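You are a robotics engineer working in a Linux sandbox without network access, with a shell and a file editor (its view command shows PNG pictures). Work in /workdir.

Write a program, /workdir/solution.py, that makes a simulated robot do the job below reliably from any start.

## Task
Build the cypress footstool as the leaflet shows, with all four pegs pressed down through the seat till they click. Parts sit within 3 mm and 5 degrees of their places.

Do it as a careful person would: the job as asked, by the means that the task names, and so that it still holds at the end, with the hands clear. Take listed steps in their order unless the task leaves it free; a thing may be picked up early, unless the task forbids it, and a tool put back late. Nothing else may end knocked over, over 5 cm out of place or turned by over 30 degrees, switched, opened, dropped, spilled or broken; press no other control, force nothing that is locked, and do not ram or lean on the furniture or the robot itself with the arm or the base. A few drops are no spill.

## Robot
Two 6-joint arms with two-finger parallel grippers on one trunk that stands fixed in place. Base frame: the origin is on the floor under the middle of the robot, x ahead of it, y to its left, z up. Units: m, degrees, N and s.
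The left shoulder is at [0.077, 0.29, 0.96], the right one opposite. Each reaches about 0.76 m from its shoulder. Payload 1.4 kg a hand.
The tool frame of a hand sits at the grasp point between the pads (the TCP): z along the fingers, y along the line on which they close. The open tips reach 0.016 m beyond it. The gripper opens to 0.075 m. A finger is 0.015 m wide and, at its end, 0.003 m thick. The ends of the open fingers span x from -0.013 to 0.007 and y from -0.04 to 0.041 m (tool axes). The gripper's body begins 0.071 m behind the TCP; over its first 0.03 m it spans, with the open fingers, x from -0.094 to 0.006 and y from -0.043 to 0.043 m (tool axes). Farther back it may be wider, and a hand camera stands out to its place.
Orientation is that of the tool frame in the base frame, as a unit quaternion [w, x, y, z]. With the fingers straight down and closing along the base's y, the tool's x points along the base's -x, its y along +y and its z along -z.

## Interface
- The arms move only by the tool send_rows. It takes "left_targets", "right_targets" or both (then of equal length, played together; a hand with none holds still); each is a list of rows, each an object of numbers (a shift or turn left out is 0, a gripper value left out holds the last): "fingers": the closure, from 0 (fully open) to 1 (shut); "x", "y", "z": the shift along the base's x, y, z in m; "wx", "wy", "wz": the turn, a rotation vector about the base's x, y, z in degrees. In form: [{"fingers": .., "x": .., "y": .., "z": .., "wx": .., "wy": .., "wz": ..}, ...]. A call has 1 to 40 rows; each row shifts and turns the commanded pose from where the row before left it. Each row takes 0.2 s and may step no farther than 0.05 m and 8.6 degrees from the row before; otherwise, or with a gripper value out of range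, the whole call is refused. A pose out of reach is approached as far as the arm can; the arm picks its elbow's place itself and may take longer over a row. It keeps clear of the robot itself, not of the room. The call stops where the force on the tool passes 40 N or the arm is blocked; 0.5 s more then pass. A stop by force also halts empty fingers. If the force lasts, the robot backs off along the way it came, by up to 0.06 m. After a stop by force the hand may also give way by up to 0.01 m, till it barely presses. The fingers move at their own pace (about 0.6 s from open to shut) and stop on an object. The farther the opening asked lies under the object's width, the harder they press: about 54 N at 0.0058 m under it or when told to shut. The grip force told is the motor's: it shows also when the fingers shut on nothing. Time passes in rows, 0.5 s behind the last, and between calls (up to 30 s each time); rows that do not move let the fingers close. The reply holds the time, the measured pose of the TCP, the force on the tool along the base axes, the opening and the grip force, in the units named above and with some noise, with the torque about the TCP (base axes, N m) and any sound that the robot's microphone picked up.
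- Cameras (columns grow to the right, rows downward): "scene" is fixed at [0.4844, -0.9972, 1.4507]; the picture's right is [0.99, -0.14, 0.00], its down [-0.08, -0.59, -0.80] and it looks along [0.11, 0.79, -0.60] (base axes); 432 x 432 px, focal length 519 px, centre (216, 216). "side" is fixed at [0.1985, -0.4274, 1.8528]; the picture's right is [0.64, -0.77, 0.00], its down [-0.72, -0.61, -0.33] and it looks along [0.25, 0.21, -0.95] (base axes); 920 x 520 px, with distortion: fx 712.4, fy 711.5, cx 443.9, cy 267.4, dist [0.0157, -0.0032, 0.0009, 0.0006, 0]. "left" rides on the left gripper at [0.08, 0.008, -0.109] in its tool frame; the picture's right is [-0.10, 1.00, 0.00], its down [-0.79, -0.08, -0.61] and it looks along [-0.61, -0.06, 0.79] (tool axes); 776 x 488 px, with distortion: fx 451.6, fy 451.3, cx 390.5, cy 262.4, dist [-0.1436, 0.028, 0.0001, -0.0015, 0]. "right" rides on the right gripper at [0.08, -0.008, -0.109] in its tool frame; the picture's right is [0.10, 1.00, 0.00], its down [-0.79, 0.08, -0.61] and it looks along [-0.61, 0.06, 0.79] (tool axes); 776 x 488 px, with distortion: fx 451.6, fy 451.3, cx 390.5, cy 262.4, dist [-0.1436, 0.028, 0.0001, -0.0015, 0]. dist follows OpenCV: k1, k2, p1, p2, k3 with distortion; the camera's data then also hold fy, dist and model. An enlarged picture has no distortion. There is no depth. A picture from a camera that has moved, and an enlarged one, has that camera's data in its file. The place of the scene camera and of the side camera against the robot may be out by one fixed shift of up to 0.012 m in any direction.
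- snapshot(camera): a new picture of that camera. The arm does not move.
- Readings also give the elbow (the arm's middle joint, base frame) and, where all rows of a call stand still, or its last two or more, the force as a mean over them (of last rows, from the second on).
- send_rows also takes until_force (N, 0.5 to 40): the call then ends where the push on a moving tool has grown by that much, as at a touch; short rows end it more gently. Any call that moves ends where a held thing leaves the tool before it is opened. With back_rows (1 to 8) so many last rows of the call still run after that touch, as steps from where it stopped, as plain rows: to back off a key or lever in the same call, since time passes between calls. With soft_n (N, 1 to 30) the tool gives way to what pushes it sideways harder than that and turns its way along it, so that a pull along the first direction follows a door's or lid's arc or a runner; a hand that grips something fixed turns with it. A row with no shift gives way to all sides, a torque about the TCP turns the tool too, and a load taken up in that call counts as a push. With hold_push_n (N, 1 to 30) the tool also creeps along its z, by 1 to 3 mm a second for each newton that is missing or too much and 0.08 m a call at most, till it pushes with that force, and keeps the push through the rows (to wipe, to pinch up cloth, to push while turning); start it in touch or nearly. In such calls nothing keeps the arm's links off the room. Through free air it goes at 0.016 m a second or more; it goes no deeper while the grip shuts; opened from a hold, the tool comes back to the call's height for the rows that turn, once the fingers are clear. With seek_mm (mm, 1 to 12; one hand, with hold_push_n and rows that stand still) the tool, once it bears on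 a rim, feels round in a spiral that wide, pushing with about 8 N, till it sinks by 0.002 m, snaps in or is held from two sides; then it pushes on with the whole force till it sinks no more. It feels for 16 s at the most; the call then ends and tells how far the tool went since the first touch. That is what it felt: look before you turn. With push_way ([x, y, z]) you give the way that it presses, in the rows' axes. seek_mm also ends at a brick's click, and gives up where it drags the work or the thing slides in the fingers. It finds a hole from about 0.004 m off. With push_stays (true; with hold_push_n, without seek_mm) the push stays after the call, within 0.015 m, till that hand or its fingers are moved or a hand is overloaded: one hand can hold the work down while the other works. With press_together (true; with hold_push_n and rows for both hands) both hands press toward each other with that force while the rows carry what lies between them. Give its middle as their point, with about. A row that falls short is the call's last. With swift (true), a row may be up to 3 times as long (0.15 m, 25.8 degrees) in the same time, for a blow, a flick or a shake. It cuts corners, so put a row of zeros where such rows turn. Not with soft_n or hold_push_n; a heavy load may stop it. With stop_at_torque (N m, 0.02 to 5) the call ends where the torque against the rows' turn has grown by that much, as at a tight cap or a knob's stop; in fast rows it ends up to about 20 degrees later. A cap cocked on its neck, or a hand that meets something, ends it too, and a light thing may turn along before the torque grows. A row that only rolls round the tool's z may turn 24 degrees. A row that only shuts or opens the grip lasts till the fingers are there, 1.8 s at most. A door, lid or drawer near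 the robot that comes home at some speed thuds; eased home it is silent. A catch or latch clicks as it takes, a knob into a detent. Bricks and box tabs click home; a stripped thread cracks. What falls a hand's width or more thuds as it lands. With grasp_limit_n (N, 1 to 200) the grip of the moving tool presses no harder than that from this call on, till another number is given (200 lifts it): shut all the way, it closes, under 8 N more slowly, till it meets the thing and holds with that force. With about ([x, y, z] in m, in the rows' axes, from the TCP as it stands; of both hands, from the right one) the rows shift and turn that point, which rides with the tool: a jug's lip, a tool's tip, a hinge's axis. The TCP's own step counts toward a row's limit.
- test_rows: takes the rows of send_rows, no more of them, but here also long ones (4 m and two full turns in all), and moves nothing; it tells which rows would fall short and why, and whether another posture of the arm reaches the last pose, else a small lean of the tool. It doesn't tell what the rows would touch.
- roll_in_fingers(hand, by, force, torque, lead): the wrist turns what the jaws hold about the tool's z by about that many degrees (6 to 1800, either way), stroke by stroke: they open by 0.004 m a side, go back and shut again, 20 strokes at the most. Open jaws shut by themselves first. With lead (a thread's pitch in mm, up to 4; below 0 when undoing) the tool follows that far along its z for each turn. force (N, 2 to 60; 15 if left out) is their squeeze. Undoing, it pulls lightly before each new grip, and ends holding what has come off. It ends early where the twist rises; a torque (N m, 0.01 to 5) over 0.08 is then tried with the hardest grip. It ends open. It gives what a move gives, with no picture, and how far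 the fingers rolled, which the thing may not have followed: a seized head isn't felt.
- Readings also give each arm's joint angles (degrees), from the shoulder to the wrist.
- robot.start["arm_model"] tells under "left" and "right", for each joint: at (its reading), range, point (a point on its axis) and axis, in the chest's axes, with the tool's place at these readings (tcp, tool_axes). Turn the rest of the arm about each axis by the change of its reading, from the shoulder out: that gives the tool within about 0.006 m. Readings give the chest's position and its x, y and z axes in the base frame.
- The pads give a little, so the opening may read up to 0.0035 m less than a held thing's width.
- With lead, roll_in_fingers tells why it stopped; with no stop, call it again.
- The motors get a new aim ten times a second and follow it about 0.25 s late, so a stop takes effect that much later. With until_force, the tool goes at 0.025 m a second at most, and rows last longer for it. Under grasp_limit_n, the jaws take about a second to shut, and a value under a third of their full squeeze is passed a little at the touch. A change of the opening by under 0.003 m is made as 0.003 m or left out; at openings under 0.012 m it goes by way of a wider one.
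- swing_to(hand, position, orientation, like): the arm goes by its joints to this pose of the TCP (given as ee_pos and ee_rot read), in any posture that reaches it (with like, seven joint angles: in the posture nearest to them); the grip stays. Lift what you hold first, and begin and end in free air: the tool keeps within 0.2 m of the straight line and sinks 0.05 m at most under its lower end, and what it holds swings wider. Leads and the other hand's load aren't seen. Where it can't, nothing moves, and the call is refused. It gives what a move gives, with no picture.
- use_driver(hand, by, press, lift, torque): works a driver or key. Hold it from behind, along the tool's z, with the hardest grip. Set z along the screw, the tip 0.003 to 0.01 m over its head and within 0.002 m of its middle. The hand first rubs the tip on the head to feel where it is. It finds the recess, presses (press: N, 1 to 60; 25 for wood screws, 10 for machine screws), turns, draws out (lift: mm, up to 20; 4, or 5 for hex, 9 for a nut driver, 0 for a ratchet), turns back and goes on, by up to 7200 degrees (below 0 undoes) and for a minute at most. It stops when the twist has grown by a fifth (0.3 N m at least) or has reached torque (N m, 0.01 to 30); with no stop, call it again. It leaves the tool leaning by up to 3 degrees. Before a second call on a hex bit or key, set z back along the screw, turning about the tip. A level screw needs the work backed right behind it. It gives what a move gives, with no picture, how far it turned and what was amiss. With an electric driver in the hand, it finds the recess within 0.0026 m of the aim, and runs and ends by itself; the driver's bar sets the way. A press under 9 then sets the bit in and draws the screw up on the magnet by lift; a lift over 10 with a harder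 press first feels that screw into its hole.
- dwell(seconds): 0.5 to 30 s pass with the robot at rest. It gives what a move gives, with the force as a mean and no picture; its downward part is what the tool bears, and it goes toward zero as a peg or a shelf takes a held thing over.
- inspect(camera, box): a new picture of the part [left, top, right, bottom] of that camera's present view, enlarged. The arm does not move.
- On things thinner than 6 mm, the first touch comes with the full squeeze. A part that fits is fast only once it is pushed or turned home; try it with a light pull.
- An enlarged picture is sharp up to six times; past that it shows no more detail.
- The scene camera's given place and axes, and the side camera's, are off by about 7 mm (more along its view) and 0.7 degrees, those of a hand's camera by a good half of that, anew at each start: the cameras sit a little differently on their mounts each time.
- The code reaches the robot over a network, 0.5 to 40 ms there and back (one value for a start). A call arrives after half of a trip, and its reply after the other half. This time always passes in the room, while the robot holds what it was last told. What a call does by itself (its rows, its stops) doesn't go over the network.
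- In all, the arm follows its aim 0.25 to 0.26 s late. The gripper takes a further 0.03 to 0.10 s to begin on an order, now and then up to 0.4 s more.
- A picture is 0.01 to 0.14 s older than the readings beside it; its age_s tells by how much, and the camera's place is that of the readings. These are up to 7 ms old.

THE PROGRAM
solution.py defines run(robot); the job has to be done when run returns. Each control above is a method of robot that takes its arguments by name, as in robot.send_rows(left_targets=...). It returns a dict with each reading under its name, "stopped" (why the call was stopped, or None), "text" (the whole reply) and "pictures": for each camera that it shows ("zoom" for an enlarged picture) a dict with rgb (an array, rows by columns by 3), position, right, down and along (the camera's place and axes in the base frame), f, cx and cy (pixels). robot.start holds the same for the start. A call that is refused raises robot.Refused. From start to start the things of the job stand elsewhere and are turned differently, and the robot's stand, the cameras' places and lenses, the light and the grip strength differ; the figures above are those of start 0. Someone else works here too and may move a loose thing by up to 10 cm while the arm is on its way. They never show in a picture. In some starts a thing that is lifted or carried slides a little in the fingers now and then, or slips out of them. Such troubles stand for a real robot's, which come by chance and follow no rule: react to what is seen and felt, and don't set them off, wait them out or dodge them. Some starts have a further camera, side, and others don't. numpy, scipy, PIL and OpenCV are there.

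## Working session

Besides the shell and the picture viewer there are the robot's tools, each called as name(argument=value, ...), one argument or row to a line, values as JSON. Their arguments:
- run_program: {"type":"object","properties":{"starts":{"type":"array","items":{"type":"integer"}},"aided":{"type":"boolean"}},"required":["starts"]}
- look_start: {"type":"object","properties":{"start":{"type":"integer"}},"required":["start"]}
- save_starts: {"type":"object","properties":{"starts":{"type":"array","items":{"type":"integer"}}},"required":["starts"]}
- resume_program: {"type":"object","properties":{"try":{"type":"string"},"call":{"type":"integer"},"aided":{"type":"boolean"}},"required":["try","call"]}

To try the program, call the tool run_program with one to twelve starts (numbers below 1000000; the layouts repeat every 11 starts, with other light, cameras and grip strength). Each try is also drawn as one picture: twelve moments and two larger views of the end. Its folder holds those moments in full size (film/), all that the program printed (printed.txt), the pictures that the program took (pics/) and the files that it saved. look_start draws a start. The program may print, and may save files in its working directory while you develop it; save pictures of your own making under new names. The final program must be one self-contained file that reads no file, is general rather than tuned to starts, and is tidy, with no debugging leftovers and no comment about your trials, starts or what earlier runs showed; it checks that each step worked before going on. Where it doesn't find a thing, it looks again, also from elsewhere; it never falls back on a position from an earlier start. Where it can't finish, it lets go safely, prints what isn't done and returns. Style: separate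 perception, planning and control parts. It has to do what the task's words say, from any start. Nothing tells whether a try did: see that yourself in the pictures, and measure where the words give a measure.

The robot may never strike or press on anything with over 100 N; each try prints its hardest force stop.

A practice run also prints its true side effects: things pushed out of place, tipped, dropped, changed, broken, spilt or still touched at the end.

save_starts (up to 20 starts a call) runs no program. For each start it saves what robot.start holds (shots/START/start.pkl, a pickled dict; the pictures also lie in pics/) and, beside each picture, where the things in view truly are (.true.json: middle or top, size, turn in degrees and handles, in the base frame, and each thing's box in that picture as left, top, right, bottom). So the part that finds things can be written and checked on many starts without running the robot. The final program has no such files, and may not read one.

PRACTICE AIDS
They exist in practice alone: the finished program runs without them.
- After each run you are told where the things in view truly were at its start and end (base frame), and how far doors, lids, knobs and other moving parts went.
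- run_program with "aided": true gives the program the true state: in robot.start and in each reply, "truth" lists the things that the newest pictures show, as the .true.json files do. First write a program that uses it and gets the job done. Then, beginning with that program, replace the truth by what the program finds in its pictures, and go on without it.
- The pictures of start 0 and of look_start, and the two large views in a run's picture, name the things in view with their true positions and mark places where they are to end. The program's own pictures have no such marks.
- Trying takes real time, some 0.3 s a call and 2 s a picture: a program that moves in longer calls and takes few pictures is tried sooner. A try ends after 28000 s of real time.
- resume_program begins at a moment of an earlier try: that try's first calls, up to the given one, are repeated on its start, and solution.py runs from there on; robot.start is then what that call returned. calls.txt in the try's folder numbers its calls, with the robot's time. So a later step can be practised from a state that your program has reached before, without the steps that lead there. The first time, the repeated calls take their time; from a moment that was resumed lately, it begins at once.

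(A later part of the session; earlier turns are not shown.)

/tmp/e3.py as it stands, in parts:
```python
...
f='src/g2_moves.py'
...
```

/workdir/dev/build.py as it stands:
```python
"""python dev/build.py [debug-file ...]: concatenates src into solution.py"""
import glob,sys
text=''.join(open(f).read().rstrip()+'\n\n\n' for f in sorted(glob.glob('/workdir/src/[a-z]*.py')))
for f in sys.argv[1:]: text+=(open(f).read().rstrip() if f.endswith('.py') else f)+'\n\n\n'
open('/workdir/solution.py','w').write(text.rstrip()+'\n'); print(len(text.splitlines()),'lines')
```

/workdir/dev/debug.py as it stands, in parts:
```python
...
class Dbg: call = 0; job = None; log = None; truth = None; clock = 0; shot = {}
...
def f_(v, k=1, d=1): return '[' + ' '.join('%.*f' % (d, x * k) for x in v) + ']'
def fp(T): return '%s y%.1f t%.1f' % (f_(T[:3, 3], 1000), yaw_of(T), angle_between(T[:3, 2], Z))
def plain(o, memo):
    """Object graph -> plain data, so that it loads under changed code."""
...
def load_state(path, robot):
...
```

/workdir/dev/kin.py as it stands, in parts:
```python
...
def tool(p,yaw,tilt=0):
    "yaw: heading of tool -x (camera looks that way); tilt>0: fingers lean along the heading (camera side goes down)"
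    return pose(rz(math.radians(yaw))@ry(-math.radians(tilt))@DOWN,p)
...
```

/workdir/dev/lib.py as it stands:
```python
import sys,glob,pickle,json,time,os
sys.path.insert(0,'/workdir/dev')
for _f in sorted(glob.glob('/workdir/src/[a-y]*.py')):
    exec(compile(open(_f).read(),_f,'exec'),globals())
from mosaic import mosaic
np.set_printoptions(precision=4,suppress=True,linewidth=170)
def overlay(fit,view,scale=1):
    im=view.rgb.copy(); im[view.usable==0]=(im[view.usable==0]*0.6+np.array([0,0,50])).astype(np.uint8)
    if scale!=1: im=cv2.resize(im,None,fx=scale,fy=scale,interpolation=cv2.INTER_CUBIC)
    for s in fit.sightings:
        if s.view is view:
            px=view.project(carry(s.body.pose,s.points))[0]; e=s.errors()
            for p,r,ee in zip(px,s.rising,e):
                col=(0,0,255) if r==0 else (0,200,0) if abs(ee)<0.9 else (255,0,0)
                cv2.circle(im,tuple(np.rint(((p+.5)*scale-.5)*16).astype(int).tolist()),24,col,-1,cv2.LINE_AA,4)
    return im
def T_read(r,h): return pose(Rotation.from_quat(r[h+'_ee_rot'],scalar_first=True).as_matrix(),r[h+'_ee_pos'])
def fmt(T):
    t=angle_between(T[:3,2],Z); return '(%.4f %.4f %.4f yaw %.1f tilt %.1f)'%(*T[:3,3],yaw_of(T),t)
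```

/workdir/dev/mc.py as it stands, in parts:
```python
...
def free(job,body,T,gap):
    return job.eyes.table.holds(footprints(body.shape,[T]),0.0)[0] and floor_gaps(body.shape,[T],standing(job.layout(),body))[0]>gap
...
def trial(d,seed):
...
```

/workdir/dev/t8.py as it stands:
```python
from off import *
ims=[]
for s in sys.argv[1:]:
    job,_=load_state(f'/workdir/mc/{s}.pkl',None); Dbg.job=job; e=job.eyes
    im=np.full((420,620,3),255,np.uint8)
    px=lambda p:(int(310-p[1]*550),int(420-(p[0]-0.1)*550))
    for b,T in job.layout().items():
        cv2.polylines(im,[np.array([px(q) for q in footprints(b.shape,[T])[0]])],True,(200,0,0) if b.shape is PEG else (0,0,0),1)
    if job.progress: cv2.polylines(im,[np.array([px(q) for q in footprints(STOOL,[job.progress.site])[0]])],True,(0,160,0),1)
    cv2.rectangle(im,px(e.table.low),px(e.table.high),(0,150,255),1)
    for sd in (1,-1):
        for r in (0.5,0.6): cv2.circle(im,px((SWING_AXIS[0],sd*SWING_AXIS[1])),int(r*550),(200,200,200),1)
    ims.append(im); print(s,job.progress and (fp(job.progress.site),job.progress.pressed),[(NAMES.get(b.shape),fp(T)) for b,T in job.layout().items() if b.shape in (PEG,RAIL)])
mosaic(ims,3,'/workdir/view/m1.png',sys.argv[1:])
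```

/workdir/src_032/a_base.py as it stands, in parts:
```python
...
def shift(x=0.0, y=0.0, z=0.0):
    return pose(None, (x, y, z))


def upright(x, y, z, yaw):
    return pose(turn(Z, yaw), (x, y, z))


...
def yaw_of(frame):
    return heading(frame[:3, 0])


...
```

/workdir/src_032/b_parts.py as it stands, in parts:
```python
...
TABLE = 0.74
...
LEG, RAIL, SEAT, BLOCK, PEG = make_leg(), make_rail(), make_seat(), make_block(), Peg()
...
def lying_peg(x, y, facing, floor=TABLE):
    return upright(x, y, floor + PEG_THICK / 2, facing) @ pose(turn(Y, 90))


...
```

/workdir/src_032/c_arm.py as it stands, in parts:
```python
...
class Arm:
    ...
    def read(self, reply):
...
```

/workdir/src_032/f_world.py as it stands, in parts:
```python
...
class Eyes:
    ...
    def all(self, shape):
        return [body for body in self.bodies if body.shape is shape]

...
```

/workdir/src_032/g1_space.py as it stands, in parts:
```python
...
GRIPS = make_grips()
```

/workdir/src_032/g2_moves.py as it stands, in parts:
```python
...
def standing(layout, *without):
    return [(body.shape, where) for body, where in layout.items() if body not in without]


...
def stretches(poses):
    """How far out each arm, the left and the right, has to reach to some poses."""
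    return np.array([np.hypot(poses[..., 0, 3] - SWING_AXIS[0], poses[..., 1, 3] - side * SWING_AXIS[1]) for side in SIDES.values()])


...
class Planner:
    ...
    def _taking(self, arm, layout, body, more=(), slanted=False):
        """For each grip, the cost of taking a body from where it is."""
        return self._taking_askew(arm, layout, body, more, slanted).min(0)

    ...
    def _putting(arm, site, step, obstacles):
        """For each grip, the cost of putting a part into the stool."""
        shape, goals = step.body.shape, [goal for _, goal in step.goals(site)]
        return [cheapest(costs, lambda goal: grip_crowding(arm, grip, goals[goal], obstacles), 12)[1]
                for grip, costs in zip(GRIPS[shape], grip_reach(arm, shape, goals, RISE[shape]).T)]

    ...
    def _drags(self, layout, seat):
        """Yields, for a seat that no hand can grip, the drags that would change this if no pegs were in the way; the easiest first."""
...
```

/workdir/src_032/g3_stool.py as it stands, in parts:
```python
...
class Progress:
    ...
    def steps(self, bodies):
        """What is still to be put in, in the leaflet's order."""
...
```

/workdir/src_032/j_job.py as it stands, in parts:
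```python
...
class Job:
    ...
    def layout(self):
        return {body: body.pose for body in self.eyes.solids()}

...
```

```bash
cd /workdir; grep -B12 "TROUBLE.*reach its" runs/033_start137/log.txt | cut -c1-150; echo; grep -B22 "TROUBLE.*click" runs/033_start138/log.txt | cut -c1-150; cat dev/mc.py
```

```text
let_go right  
   107 154s r n1 cmd[0.0 0.0 0.0] 0.0d got[0.3 -0.8 0.2] F[0 -0 0] w49.9 g0    
   108 156s r n5 cmd[10.7 -38.3 48.4] 0.2d got[10.1 -38.0 45.4] F[-0 1 0] w49.9 g0    
 look 111 rlc 0.6s L 0.95/253 d[-0.2 -0.4 0.0] 0.0 L 0.92/476 d[-0.3 -0.4 -0.0] 0.1 R 0.94/164 d[1.2 -0.6 0.6] 1.0 p 0.51/15 tool r[1.7 0.2 -0.2] 0.5 
== step at call 111 156s 00:58:54
= site [420.3 -175.4 740.0] y104.7 t0.0 built 3 leg[-0.1 -0.0 0.0] y0.2 t0.0 leg[0.0 -0.1 -0.1] y-0.1 t0.0 rail[0.8 -0.3 0.7] y0.1 t0.7   
park right    
   112 160s r n8 cmd[-203.0 -79.7 75.0] 42.1d got[-202.5 -80.0 77.1] F[0 0 1] w74.9 g0    
 look 114 cr 0.7s S 0.97/154 B 0.95/113 R 0.93/139 P 0.99/28 P 0.92/27 P 1.00/11 P 1.00/13 tool r[-0.6 -1.5 0.1] 0.6 s[3 2 3]
take left seat [564.1 275.0 740.0] y82.0 t0.0  
   115 167s l n27 cmd[330.9 -32.5 -191.8] 65.0d got[330.3 -32.3 -192.5] F[0 0 1] w55.0 g0    
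 look 117 lr 0.4s S 0.95/483 d[-0.2 -0.4 -0.0] 0.1 r 0.55/33 tool l[-3.8 -7.9 1.0] 1.2 s[4 7 8] r[0.2 0.5 -0.3] 0.0 s[1 1 0]
!! TROUBLE at 117 the left arm cannot reach its aim < transfer take grasp settle slide reading_for

 look 304 rlc 0.7s P 0.96/50 d[1.2 -0.9 -0.7] 1.2 S 0.98/567 d[-0.1 0.3 -0.0] 0.0 tool r[0.6 1.9 0.5] 0.3 s[2 4 4]
== step at call 304 382s 01:07:18
= site [479.9 -0.5 740.0] y90.4 t0.0 built 4 {0: 23.2} {2} 
park left    
press   stool [479.9 -0.5 740.0] y90.4 t0.0 
   305 388s r n18 cmd[-7.2 43.3 -15.1] 103.0d got[-7.5 42.6 -15.3] F[-3 -2 -2] w0.0 g40    
 look 306 r 0.3s S 0.89/83 d[0.3 -0.1 -0.0] 0.0 tool r[2.2 3.6 -2.8] 0.6 s[3 5 5]
   307 390s r n4 cmd[-0.5 1.6 -16.0] 0.6d got[0.2 1.6 -16.2] F[2 2 0] w0.0 g40 {'until_force': 20.0}   
 look 308 r 0.2s S 0.97/72 tool r[0.1 0.6 -0.2] 0.1 s[2 3 3]
   309 391s r n1 cmd[-0.7 -0.1 -2.1] 0.6d got[-0.9 -0.7 -3.4] F[2 1 0] w0.0 g40    
   310 392s r n1 cmd[0.2 0.5 0.7] 0.1d got[0.2 1.7 1.6] F[-3 -2 -0] w0.0 g40    
   311 393s r n1 cmd[0.1 -0.5 -0.3] 0.1d got[0.3 -0.5 0.5] F[0 -0 0] w0.0 g40    
   312 394s r n4 cmd[-2.0 -0.5 -2.7] 0.7d got[-1.6 -0.9 -2.1] F[0 -1 0] w0.0 g40    
   313 395s r n4 cmd[-1.0 -0.2 -3.7] 0.3d got[-1.1 -0.3 -2.3] F[-1 -1 0] w0.0 g40    
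   314 397s r n4 cmd[0.2 0.1 -2.0] 0.1d got[0.3 -0.4 -0.7] F[-0 0 4] w0.0 g40    
   315 398s r n5 cmd[-2.1 -0.5 -3.4] 0.7d got[-0.5 0.5 -1.5] F[0 -1 6] w0.0 g40    
   316 400s r n5 cmd[-2.1 -0.5 -4.2] 0.7d got[-0.8 -0.6 -1.4] F[-2 -1 5] w0.0 g40    
   317 401s r n4 cmd[-0.2 -0.0 -1.6] 0.1d got[-1.4 -0.9 -2.8] F[-0 -0 6] w0.0 g40    
   318 403s r n6 cmd[7.2 1.9 6.5] 2.4d got[0.1 0.0 -0.2] F[-1 0 4] w0.0 g40    
   319 404s r n4 cmd[5.2 2.8 24.8] 1.1d got[11.1 4.8 24.6] F[-2 -1 -1] w0.0 g40    
   320 405s r n1 cmd[-3.4 -0.9 -0.1] 0.7d got[-3.5 -1.0 0.4] F[-4 -2 0] w0.0 g40    
 look 323 rlc 0.8s P 1.00/35 d[-1.5 -0.6 -4.2] 0.6 S 0.95/471 tool r[0.0 2.4 -1.4] 0.2 s[2 4 4]
!! TROUBLE at 323 a peg did not click < press
"""Planning-level Monte Carlo: python mc.py seed0 count [layouts]"""
from off import *
import contextlib, io, re
def first_state(d):
    L=open(d+'/log.txt').read().split('\n= site',1)[1]
    c=int(L.split('\n look ',1)[1].split()[0])
    job,_=load_state(f'{d}/ck/look{c}.pkl',None); Dbg.job=job; job.progress=None
    job.troubles=job.dead_ends=0
    j,views,*_=load_look(d,int(re.search(r'\n look (\d+) i?c?lr',open(d+'/log.txt').read()).group(1))); j.eyes.track(views)
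    job.eyes.table=find_table(views,job.eyes.bodies); job.planner=Planner(job.arms,job.eyes.table); Dbg.job=job
    for a in job.arms: a.failures=[]
    return job
def free(job,body,T,gap):
    return job.eyes.table.holds(footprints(body.shape,[T]),0.0)[0] and floor_gaps(body.shape,[T],standing(job.layout(),body))[0]>gap
def code(m): return m.arm.hand[0]+NAMES[m.body.shape][0].upper()+('~' if isinstance(m,Drag) else '>' if isinstance(m,Shove) else '*'*(m.place is None))
def trial(d,seed):
    R=np.random.default_rng(seed); job=first_state(d); e=job.eyes; trace=[]
    jitter=lambda T,mm,deg: pose(turn(Z,R.normal()*deg)@T[:3,:3],T[:3,3]+np.r_[R.normal(size=2)*mm/1000,0])
    for n in range(60):
        try:
            _review(job); pr=job.progress
            if len(pr.pressed)==4: return True,trace
            k,peg=next(iter(pr.filling(e.all(PEG)).items()),(None,None))
            if peg:
                m=job.planner.plan_press(job.layout(),peg,pr.holes()[k]); pr.pressed.add(k); e.retire(peg); lean=angle_between(m.rotation[:,2],-Z)
                trace.append('!%d'%round(lean) if lean>25 else ''); continue
            m=job.next_move(); job.dead_ends=0; b=m.body
        except NoPlan as x:
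            trace.append('<%s>'%x); save=f'/workdir/mc/{seed}.pkl'; pickle.dump(plain((job,None),{}),open(save,'wb'))
            try:
                with contextlib.redirect_stdout(io.StringIO()): _note(job,x)
            except Stuck: return False,trace
            for a in job.arms: a.errors[6:12]=np.radians(R.normal(size=6)*0.3)
            job.planner=Planner(job.arms,e.table); continue
        for a in job.arms: a.errors[6:12]=np.radians(R.normal(size=6)*0.3)
        if isinstance(m,Shove):
            b.pose=jitter(m.goals[-1],2,1); trace.append(code(m)); continue
        r=R.uniform()
        if r<0.06 and on_table(b.shape,b.pose):
            for _ in range(50):
                T=jitter(shift(*turn(Z,R.uniform(0,360))[:,0]*R.uniform(0.04,0.1))@b.pose,0,15)
                if free(job,b,T,0.01) and stretches(T).min()<0.63: b.pose=T; trace.append('(moved %s %s)'%(NAMES[b.shape],f_(T[:2,3],1000,0))); break
            continue
        if r<0.06+(0.06 if b.shape is PEG else 0.025) and isinstance(m,Move):
            for _ in range(80):
                p=b.pose[:2,3]+R.uniform()*(m.goal-b.pose)[:2,3]+R.normal(size=2)*(0.03 if b.shape is PEG else 0.01)
                if b.shape is PEG: T=lying_peg(*p,R.uniform(0,360))
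                else:
                    rest=FALLEN[b.shape][0] if b.shape in FALLEN and R.uniform()<0.5 else np.eye(4)
                    T=levelled(b.shape,upright(*p,0,yaw_of(b.pose)+R.normal()*30)@rest)
                if free(job,b,T,0.002): b.pose=T; b.floor=TABLE; trace.append('(dropped %s%s %s)'%(NAMES[b.shape],' flat'*bool(b.shape is not PEG and T[2,2]<0.9),f_(T[:2,3],1000,0))); break
            continue
        trace.append(code(m))
        if isinstance(m,Drag): b.pose=jitter(m.goal,6,4)
        elif m.place is None or not (pr.built or pr.stool): b.pose=jitter(m.goal,2,1.5 if b.shape is not PEG else 4)
        elif b.shape is PEG: b.pose=raised(m.goal,PEG_STARTED-PEG_LOOSE); b.floor=None
        else: b.pose=pr.frame(b.shape)@inverse(pr.site)@m.goal; b.floor=TABLE if b.shape is LEG else None
    return False,trace
if __name__=='__main__':
    import off; _review,_note=off._review,off._note
    os.makedirs('/workdir/mc',exist_ok=True)
    dirs=[d for d in sorted(glob.glob('/workdir/runs/0[12][1679]_start*')) if int(d.split('/')[-1][:3]) in (19,21,27)]
    if len(sys.argv)>3: dirs=[d for d in dirs if int(d.split('start')[-1])%11 in map(int,sys.argv[3:])]
    for seed in range(int(sys.argv[1]),int(sys.argv[1])+int(sys.argv[2])):
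        d=dirs[seed%len(dirs)]; t=time.time()
        try: ok,trace=trial(d,seed)
        except Exception: ok,trace=None,[traceback.format_exc()[-700:]]
        print(seed,d.split('/')[-1],int(d.split('start')[-1])%11,'OK' if ok else 'FAIL','%.0fs'%(time.time()-t),' '.join(filter(None,trace)),flush=True)
```

```bash
cd /workdir/dev; cat layouts.py | head -30; cat > mc2.py <<'E'
"""Planning-level Monte Carlo on made-up layouts: python mc2.py seed0 count"""
from mc import *
import mc, off
mc._review,mc._note=off._review,off._note
base=mc.first_state
def scrambled(d,seed):
    job=base(d); R=np.random.default_rng(seed+777); e=job.eyes
    old={b:b.pose for b in e.bodies if b.shape in GRIPS}
    mid=np.mean([old[b][1,3] for b in old if b.shape is not PEG])
    for b in old: b.pose=shift(5,5,0)@old[b]
    for b in sorted(old,key=lambda b:-b.shape.radius):
        for _ in range(400):
            x,y=old[b][:2,3]+R.normal(size=2)*0.04
            if b.shape is PEG: T=lying_peg(R.uniform(0.31,0.55) if R.uniform()<0.9 else R.uniform(0.55,0.67),mid+R.uniform(-0.3,0.45),R.uniform(0,360))
            elif b.shape is LEG: T=upright(x,y,TABLE,yaw_of(old[b])+R.normal()*15)
            else: T=upright(x,y,TABLE,R.uniform(0,360))
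            lim={PEG:0.61,LEG:0.62,RAIL:0.575,SEAT:0.65}[b.shape]
            if stretches(T).min()<lim and free(job,b,T,0.015): b.pose=T; break
        else: b.pose=old[b]
    return job
if __name__=='__main__':
    dirs=[d for d in sorted(glob.glob('/workdir/runs/032_start*'))]
    for seed in range(int(sys.argv[1]),int(sys.argv[1])+int(sys.argv[2])):
        d=dirs[seed%len(dirs)]; t=time.time(); mc.first_state=lambda d: scrambled(d,seed)
        try: ok,trace=mc.trial(d,seed)
        except Exception: ok,trace=None,[traceback.format_exc()[-700:]]
        print(seed,int(d.split('start')[-1])%11,'OK' if ok else 'FAIL','%.0fs'%(time.time()-t),' '.join(filter(None,trace)),flush=True)
E
export OMP_NUM_THREADS=1 OPENBLAS_NUM_THREADS=1; (timeout 560 python mc2.py 1000 30 > /tmp/a.txt 2>&1 &) ; timeout 560 python mc2.py 1030 30 > /tmp/b.txt 2>&1; sleep 3; cat /tmp/a.txt /tmp/b.txt | cut -c1-220
```

```text
from det1 import *
ims=[]
for i in range(11):
    S=pickle.load(open(f'shots/{i}/start.pkl','rb')); tr=truth(i)
    acc=None
    for c in ['scene','side']:
        p=S['pictures'][c]; v=View(p,Frame(camera_pose(p))); mask(v,S)
        L=LevelMap(v,TABLE,0.0025); im=L.read(v.rgb); im[~L.shown]=0
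        acc=im if acc is None else np.where(L.shown[...,None],im,acc)
    im=np.ascontiguousarray(acc[::-1,::-1])
    def px(p): return (int((SEARCH_HIGH[1]-p[1])/0.0025),int((SEARCH_HIGH[0]-p[0])/0.0025))
    for s in (1,-1):
        for r in (0.45,0.6): cv2.circle(im,px((0.06,0.3*s)),int(r/0.0025),(0,255,255),1)
    for t in tr:
        T=upright(*t['centre'],t['yaw']); sx,sy,sz=t['size']
        if 'peg' in t['name']: sy=0.04
        c=carry(T,[(a*sx/2,b*sy/2,0) for a,b in((1,1),(1,-1),(-1,-1),(-1,1))])
        cv2.polylines(im,[np.array([px(q) for q in c])],True,(255,0,255),1)
    ims.append(im)
    print(i,[(t['name'].split()[-1],t['centre'][:2],t['yaw']) for t in sorted(tr,key=lambda t:t['name'])])
mosaic(ims,3,'view/m1.png',range(11),1.0)
1000 0 OK 24s rR* rL rL rR (dropped seat [512 -24]) rS rP rP rP lP* rP
1001 1 OK 53s lP* lS~ rR* (moved peg [326 24]) lP* rL rL rR lS (moved peg [498 -326]) rP lP lP (moved peg [424 -308]) rP
1002 2 OK 27s rL lL rR lS rP !30 rP lP lP* lP
1003 3 OK 32s lS* rP* lL rP* rL rR (dropped seat [531 258]) lS rP rP lP lP
1004 5 OK 37s (moved peg [337 -54]) rP* lL rL rR lS rP rP rP lP* lP
1005 6 OK 50s lP* lS~ lP* lL (moved leg [557 -52]) rL rR lS lP lP rP lP
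1006 0 OK 69s (dropped peg [508 -229]) rP* rL rL rP* rR rS rP rP rP* rP lP* rP
1030 0 OK 27s lS* rL rL rR lS lP !30 rP rP rP* lP
1031 4 FAIL 33s lP* lP* rL rL rR <no hand can bring the seat to its place> <no hand can bring the seat to its place> <no hand can bring the seat to its place>
1032 7 FAIL 37s (moved peg [407 -3]) rP* rP* rL rL rR lS rP rP (dropped peg [455 23]) rP <a peg lies where no hand can take it> <a peg lies where no hand can take it> <a peg is missing>
1033 8 OK 42s lS~ rL lL rR (moved seat [536 354]) (moved seat [526 298]) lS rP lP lP lP* (moved peg [616 167]) (moved peg [531 214]) lP* rP
1034 9 OK 30s lP* rL lL rR lS lP lP rP rP* rP
1035 10 OK 42s lS* lL rL rR lS rP lP lP rP
1036 0 OK 44s rP* rR* rP* rL rL rR rS rP rP (dropped peg [508 -189]) rP rS> rP* rP
1037 1 OK 45s rR* (dropped peg [595 -175]) rL lL rR (moved seat [621 274]) lS~ lS rP lP lP rP
1038 2 OK 47s lP* rL lL rR lS rP rP lP lP
1039 3 OK 60s lP* lP* rL (moved leg [417 -313]) rL rR lS rP rP lP lP
1040 5 OK 50s rR* rL lL rR lS rP lP lP lP* rP
1041 6 OK 75s lL lS~ lS~ (moved seat [508 459]) rL rR lS lP rP rP rP* lP
```

View /workdir/view/m1.png

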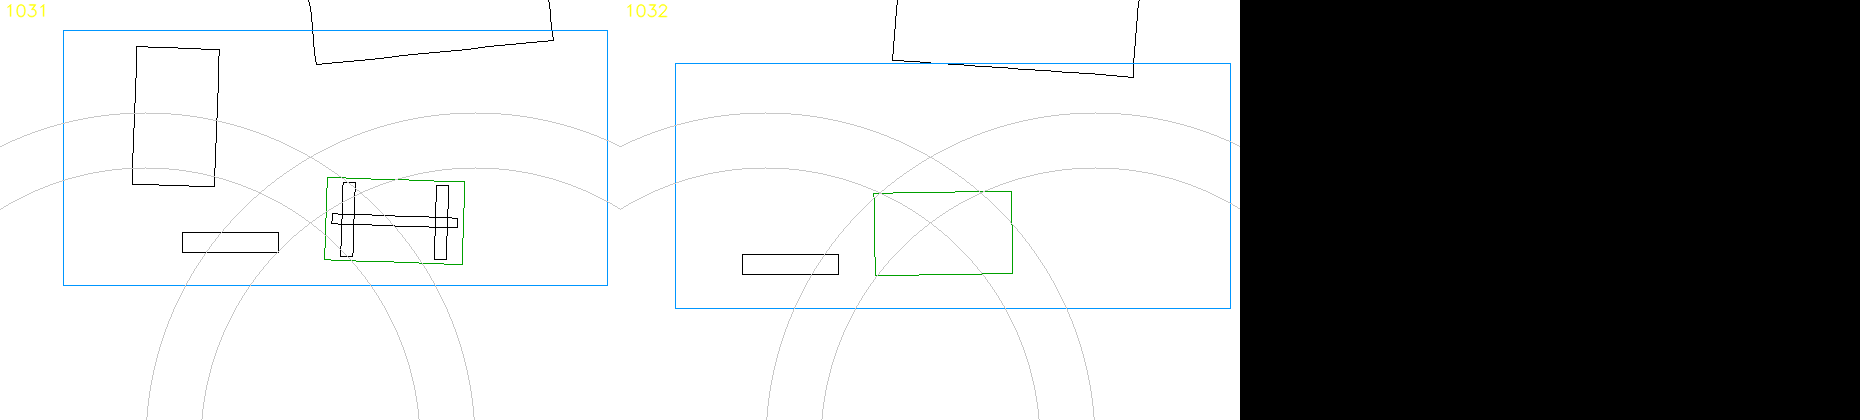

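```bash
cd /workdir/dev; export OMP_NUM_THREADS=1 OPENBLAS_NUM_THREADS=1; sed -i '/faulthandler/d' mc2.py; (timeout 570 python mc2.py 1007 1 > /tmp/a.txt 2>&1 &) ; cat > t10.py <<'E'
from off import *
job,_=load_state(f'/workdir/mc/1031.pkl',None); Dbg.job=job; e=job.eyes; P=job.planner; L=job.layout(); seat,=e.all(SEAT); pr=job.progress
print(fp(seat.pose), stretches(seat.pose))
for a in job.arms:
    t=P._taking(a,L,seat); print(a.hand,[(k,round(c,2),f_(GRIPS[SEAT][k].tool[:3,3],1000,0),f_(GRIPS[SEAT][k].tool[:3,2])) for k,c in enumerate(t) if np.isfinite(c)])
    step=pr.steps(e.bodies)[0]
    t=P._putting(a,pr.site,step,standing(L,seat)); print(' put',[(k,round(float(c),2)) for k,c in enumerate(t) if np.isfinite(c)])
P._can_take=lambda *a: False
for d in list(P._drags(L,seat))[:5]: print(d.arm.hand,d.pull,d.cost)
E
python t10.py; sleep 240; cat /tmp/a.txt
```

```text
[651.3 244.1 740.0] y178.0 t0.0 [0.5939 0.8035]
left [(10, np.float64(0.0), '[8 0 21]', '[-0.5 0.0 -0.8]'), (11, np.float64(0.0), '[10 0 21]', '[-0.6 0.0 -0.8]'), (22, np.float64(0.0), '[-4 0 21]', '[-0.5 0.0 -0.8]'), (23, np.float64(0.0), '[-2 0 21]', '[-0.6 0.0 -0.8]'), (34, np.float64(0.0), '[20 0 21]', '[-0.5 0.0 -0.8]'), (35, np.float64(0.0), '[22 0 21]', '[-0.6 0.0 -0.8]'), (42, np.float64(0.12), '[-16 0 21]', '[-0.5 0.0 -0.8]'), (43, np.float64(0.0), '[-14 0 21]', '[-0.6 0.0 -0.8]'), (50, np.float64(0.02), '[30 0 21]', '[-0.4 0.0 -0.9]'), (51, np.float64(0.0), '[32 0 21]', '[-0.5 0.0 -0.8]')]
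 put []
right []
 put [(0, 0.01), (1, 0.16), (2, 0.0), (3, 0.0), (4, 0.0), (5, 0.0), (6, 0.01), (7, 0.16), (8, 0.0), (9, 0.0), (10, 0.0), (11, 0.0), (12, 0.06), (13, 0.13), (14, 0.0), (15, 0.0), (16, 0.0), (17, 0.0), (18, 0.0), (19, 0.11), (20, 0.0), (21, 0.0), (22, 0.0), (23, 0.0), (24, 0.0), (25, 0.11), (26, 0.0), (27, 0.0), (28, 0.0), (29, 0.0), (30, 0.06), (31, 0.13), (32, 0.0), (33, 0.0), (34, 0.0), (35, 0.0), (36, 0.11), (37, 0.1), (38, 0.0), (39, 0.0), (40, 0.0), (41, 0.0), (42, 0.0), (43, 0.0), (44, 0.0), (45, 0.0), (46, 0.0), (47, 0.11), (48, 0.1), (49, 0.0), (50, 0.0), (51, 0.0)]
left [-0.   -0.06 -0.  ] 0.9460444431189781
left [0.06 0.   0.  ] 0.9460444431189781
left [-0.   -0.06 -0.  ] 0.9460444431189781
left [0.06 0.   0.  ] 0.9460444431189781
left [0.06 0.   0.  ] 0.9460444431189781
```

```bash
cd /workdir; cat /tmp/a.txt; grep -h TROUBLE runs/0{19,21,27,28,29,30,32,33}_*/log.txt | sed 's/.*TROUBLE at [0-9]* //; s/ <.*//' | sort | uniq -c | sort -rn; ls -d runs/0{19,21,27,28,29,30,32,33}_* | wc -l; grep -n "LEAST_ROOM\|LEAST_CLEARANCE" src/*.py | cut -c1-170
```

```text
     32 the peg slipped out of the fingers
     23 a peg did not click
     10 the peg is not where it was expected
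      9 the seat slipped out of the fingers
      8 the seat is not where it was expected
      8 the rail is not where it was expected
      8 the peg was not between the fingers
      8 the left arm was stopped: stopped in row 3 (left hand): the force on the tool changed by as much as was asked; the commanded pose now lies on the row's line, as far along as the tool got
      6 the stool is not to be seen
      5 the peg is not where it was
      5 the leg is not where it was expected
      5 the fingers did not shut on the peg
      4 a peg lies where no hand can take it
      3 the right arm finds no free way
      3 the left arm was stopped: stopped in row 2 (left hand): the force on the tool changed by as much as was asked; the commanded pose now lies on the row's line, as far along as the tool got
      3 no hand can press a peg home
      2 the stool is not where it was expected
      2 the peg does not go in
      2 the leg is not to be seen
      1 there is no place to build that the arms can serve
      1 the seat is not where it was
      1 the seat is not to be seen
      1 the seat does not go in
      1 the right arm fell short of its aim
      1 the right arm cannot reach its aim
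      1 the rail slipped out of the fingers
      1 the rail is not where it was
      1 the peg cannot be moved out of the way
      1 the leg slipped out of the fingers
      1 the leg could not be lined up
      1 the left arm was stopped: stopped in row 2 (left hand): the force on the tool passed its limit at 46 N (the readings are from after the stop); the commanded pose is now the measured one
      1 the left arm cannot reach its aim
95
src/g1_space.py:7:LEAST_ROOM, EASY_ROOM = 4.0, 16.0  # degrees to the end of a joint's range
src/g1_space.py:75:    return np.where(room < LEAST_ROOM, np.inf, 0.5 * np.clip(1 - room / EASY_ROOM, 0, 1) + 0.3 * arm.failures_near(joints) ** 2)
src/g1_space.py:215:        if arm.room(joints) >= LEAST_ROOM:
src/g1_space.py:228:        if arm.room(arm.solve(tool)) >= LEAST_ROOM and arm_clearance(arm, [tool], FULL_OPENING, obstacles) > 0.02:
src/g1_space.py:238:    least_room = np.clip(arm.room(arm.joints) - 1, 0, LEAST_ROOM)
src/g1_space.py:253:            if arm.room(arm.solve(tool)) >= LEAST_ROOM and arm_clearance(arm, [tool], grip.opening, obstacles) > 0.012:
src/g2_moves.py:12:LEAST_CLEARANCE, EASY_CLEARANCE = 0.001, 0.012
src/g2_moves.py:103:    return np.inf if clearance < LEAST_CLEARANCE else 0.5 * max(0.0, 1 - clearance / EASY_CLEARANCE)
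src/g2_moves.py:290:                     if arm_clearance(arm, [tool], arm.grip.opening, others) > LEAST_CLEARANCE), origin)
src/i_skills.py:77:        self.travel(arm, options[np.minimum(arm.room(options), LEAST_ROOM).argmax()], opening)
```

```bash
cd /workdir/dev; export OMP_NUM_THREADS=1 OPENBLAS_NUM_THREADS=1; python - <<'E'
s=open('mc2.py').read()
s=s.replace("        else: b.pose=old[b]\n    return job","        else: b.pose=old[b]\n    pickle.dump(plain((job,None),{}),open(f'/workdir/mc/{seed}s.pkl','wb'))\n    return job")
s=s.replace("        try: ok,trace=mc.trial(d,seed)\n","        signal.alarm(240)\n        try: ok,trace=mc.trial(d,seed)\n        except Slow as x: ok,trace=None,['SLOW',*[f.name for f in traceback.extract_tb(x.__traceback__)[2:8]]]\n")
s=s.replace("if __name__","import signal\nclass Slow(BaseException): pass\ndef slow(*a): raise Slow\nsignal.signal(signal.SIGALRM,slow)\nif __name__")
open('mc2.py','w').write(s)
E
timeout 20 python mc2.py 1007 1; python t8.py 1007s | cut -c1-600
```

```text
1007s None [('rail', '[455.1 -173.9 740.0] y-38.4 t0.0'), ('peg', '[485.9 -330.7 746.0] y107.2 t90.0'), ('peg', '[390.4 -284.2 746.0] y-57.8 t90.0'), ('peg', '[517.7 321.0 746.0] y135.7 t90.0'), ('peg', '[537.6 -142.1 746.0] y-130.1 t90.0')]
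```

View /workdir/view/m1.png

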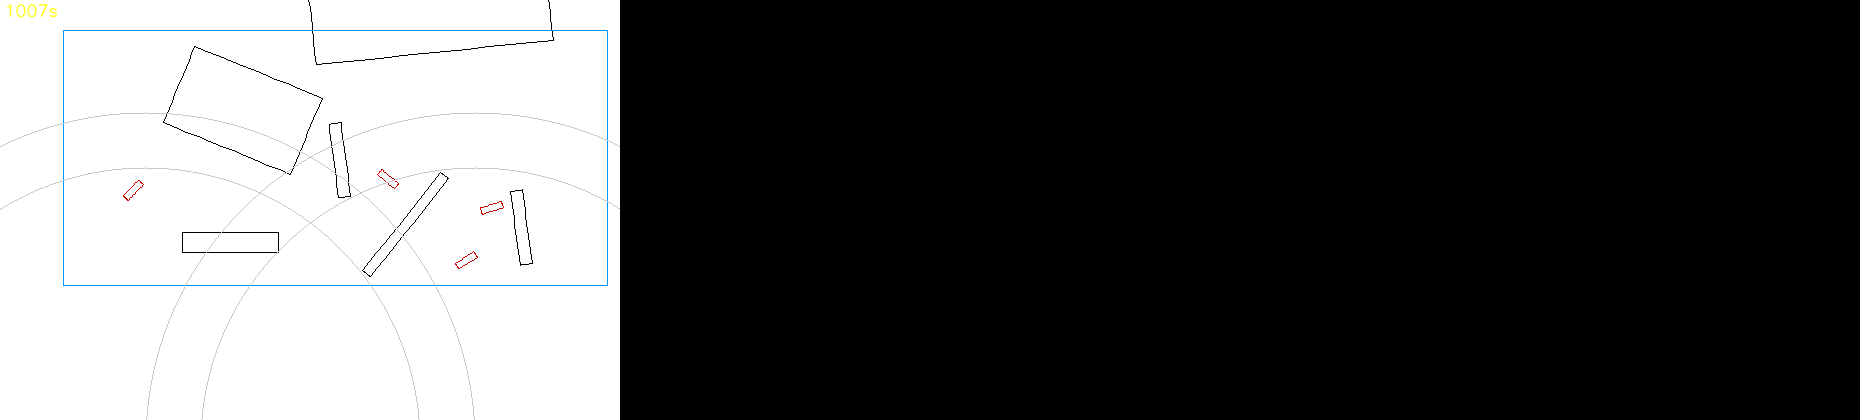

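```bash
cd /workdir; ls; diff -rq src src_032; wc -l src/*; ls runs | tail -15
```

```text
dev
mc
pics
runs
shots
solution.py
src
src_019
src_021
src_027
src_029
src_032
start0
view
   126 src/a_base.py
   237 src/b_parts.py
   251 src/c_arm.py
   420 src/d_fit.py
   139 src/e_find.py
   321 src/f_world.py
   315 src/g1_space.py
   542 src/g2_moves.py
    94 src/g3_stool.py
   155 src/h_control.py
   266 src/i_skills.py
   219 src/j_job.py
     8 src/z_main.py
  3093 total
032_start126
032_start127
032_start132
032_start136
033_start128
033_start129
033_start130
033_start131
033_start133
033_start134
033_start135
033_start137
033_start138
033_start143
033_start147
```

```bash
cd /workdir; python dev/build.py; wc -l solution.py; python -m py_compile solution.py && echo ok; grep -n "debug\|pickle\|open(\|truth\|NO_SIDE\|RESUME" solution.py | head -20; head -60 solution.py
```

```text
3113 lines
3111 solution.py
ok
524:    """One arm's readings, with a running estimate (a Kalman filter) of how far they lie from the truth.
"""Builds the cypress footstool: two legs, the rail, the seat and four pegs."""

import itertools
import math
from contextlib import suppress
from dataclasses import dataclass, replace
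from functools import cache, cached_property

import cv2
import numpy as np
from scipy import fft
from scipy.sparse.csgraph import dijkstra
from scipy.spatial.transform import Rotation

# ======================================================================================
# Geometry. Poses are 4 x 4 matrices in the base frame; lengths in m, angles in degrees.
# ======================================================================================

X, Y, Z = np.eye(3)


def turn(axis, degrees):
    """The rotation matrix about a unit axis."""
    return cv2.Rodrigues(np.asarray(axis, float) * math.radians(degrees))[0]


def pose(rotation=None, position=(0, 0, 0)):
    result = np.eye(4)
    if rotation is not None:
        result[:3, :3] = rotation
    result[:3, 3] = position
    return result


def shift(x=0.0, y=0.0, z=0.0):
    return pose(None, (x, y, z))


def upright(x, y, z, yaw):
    return pose(turn(Z, yaw), (x, y, z))


def raised(frame, height):
    return shift(z=height) @ frame


def inverse(frame):
    return pose(frame[:3, :3].T, -frame[:3, :3].T @ frame[:3, 3])


def carry(frame, points):
    """Takes points from a frame into its parent."""
    return np.asarray(points, float) @ frame[:3, :3].T + frame[:3, 3]


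def spread_over(frames, points):
    """The same points carried by each of several poses."""
    return points @ np.swapaxes(frames[..., :3, :3], -1, -2) + frames[..., None, :3, 3]
```

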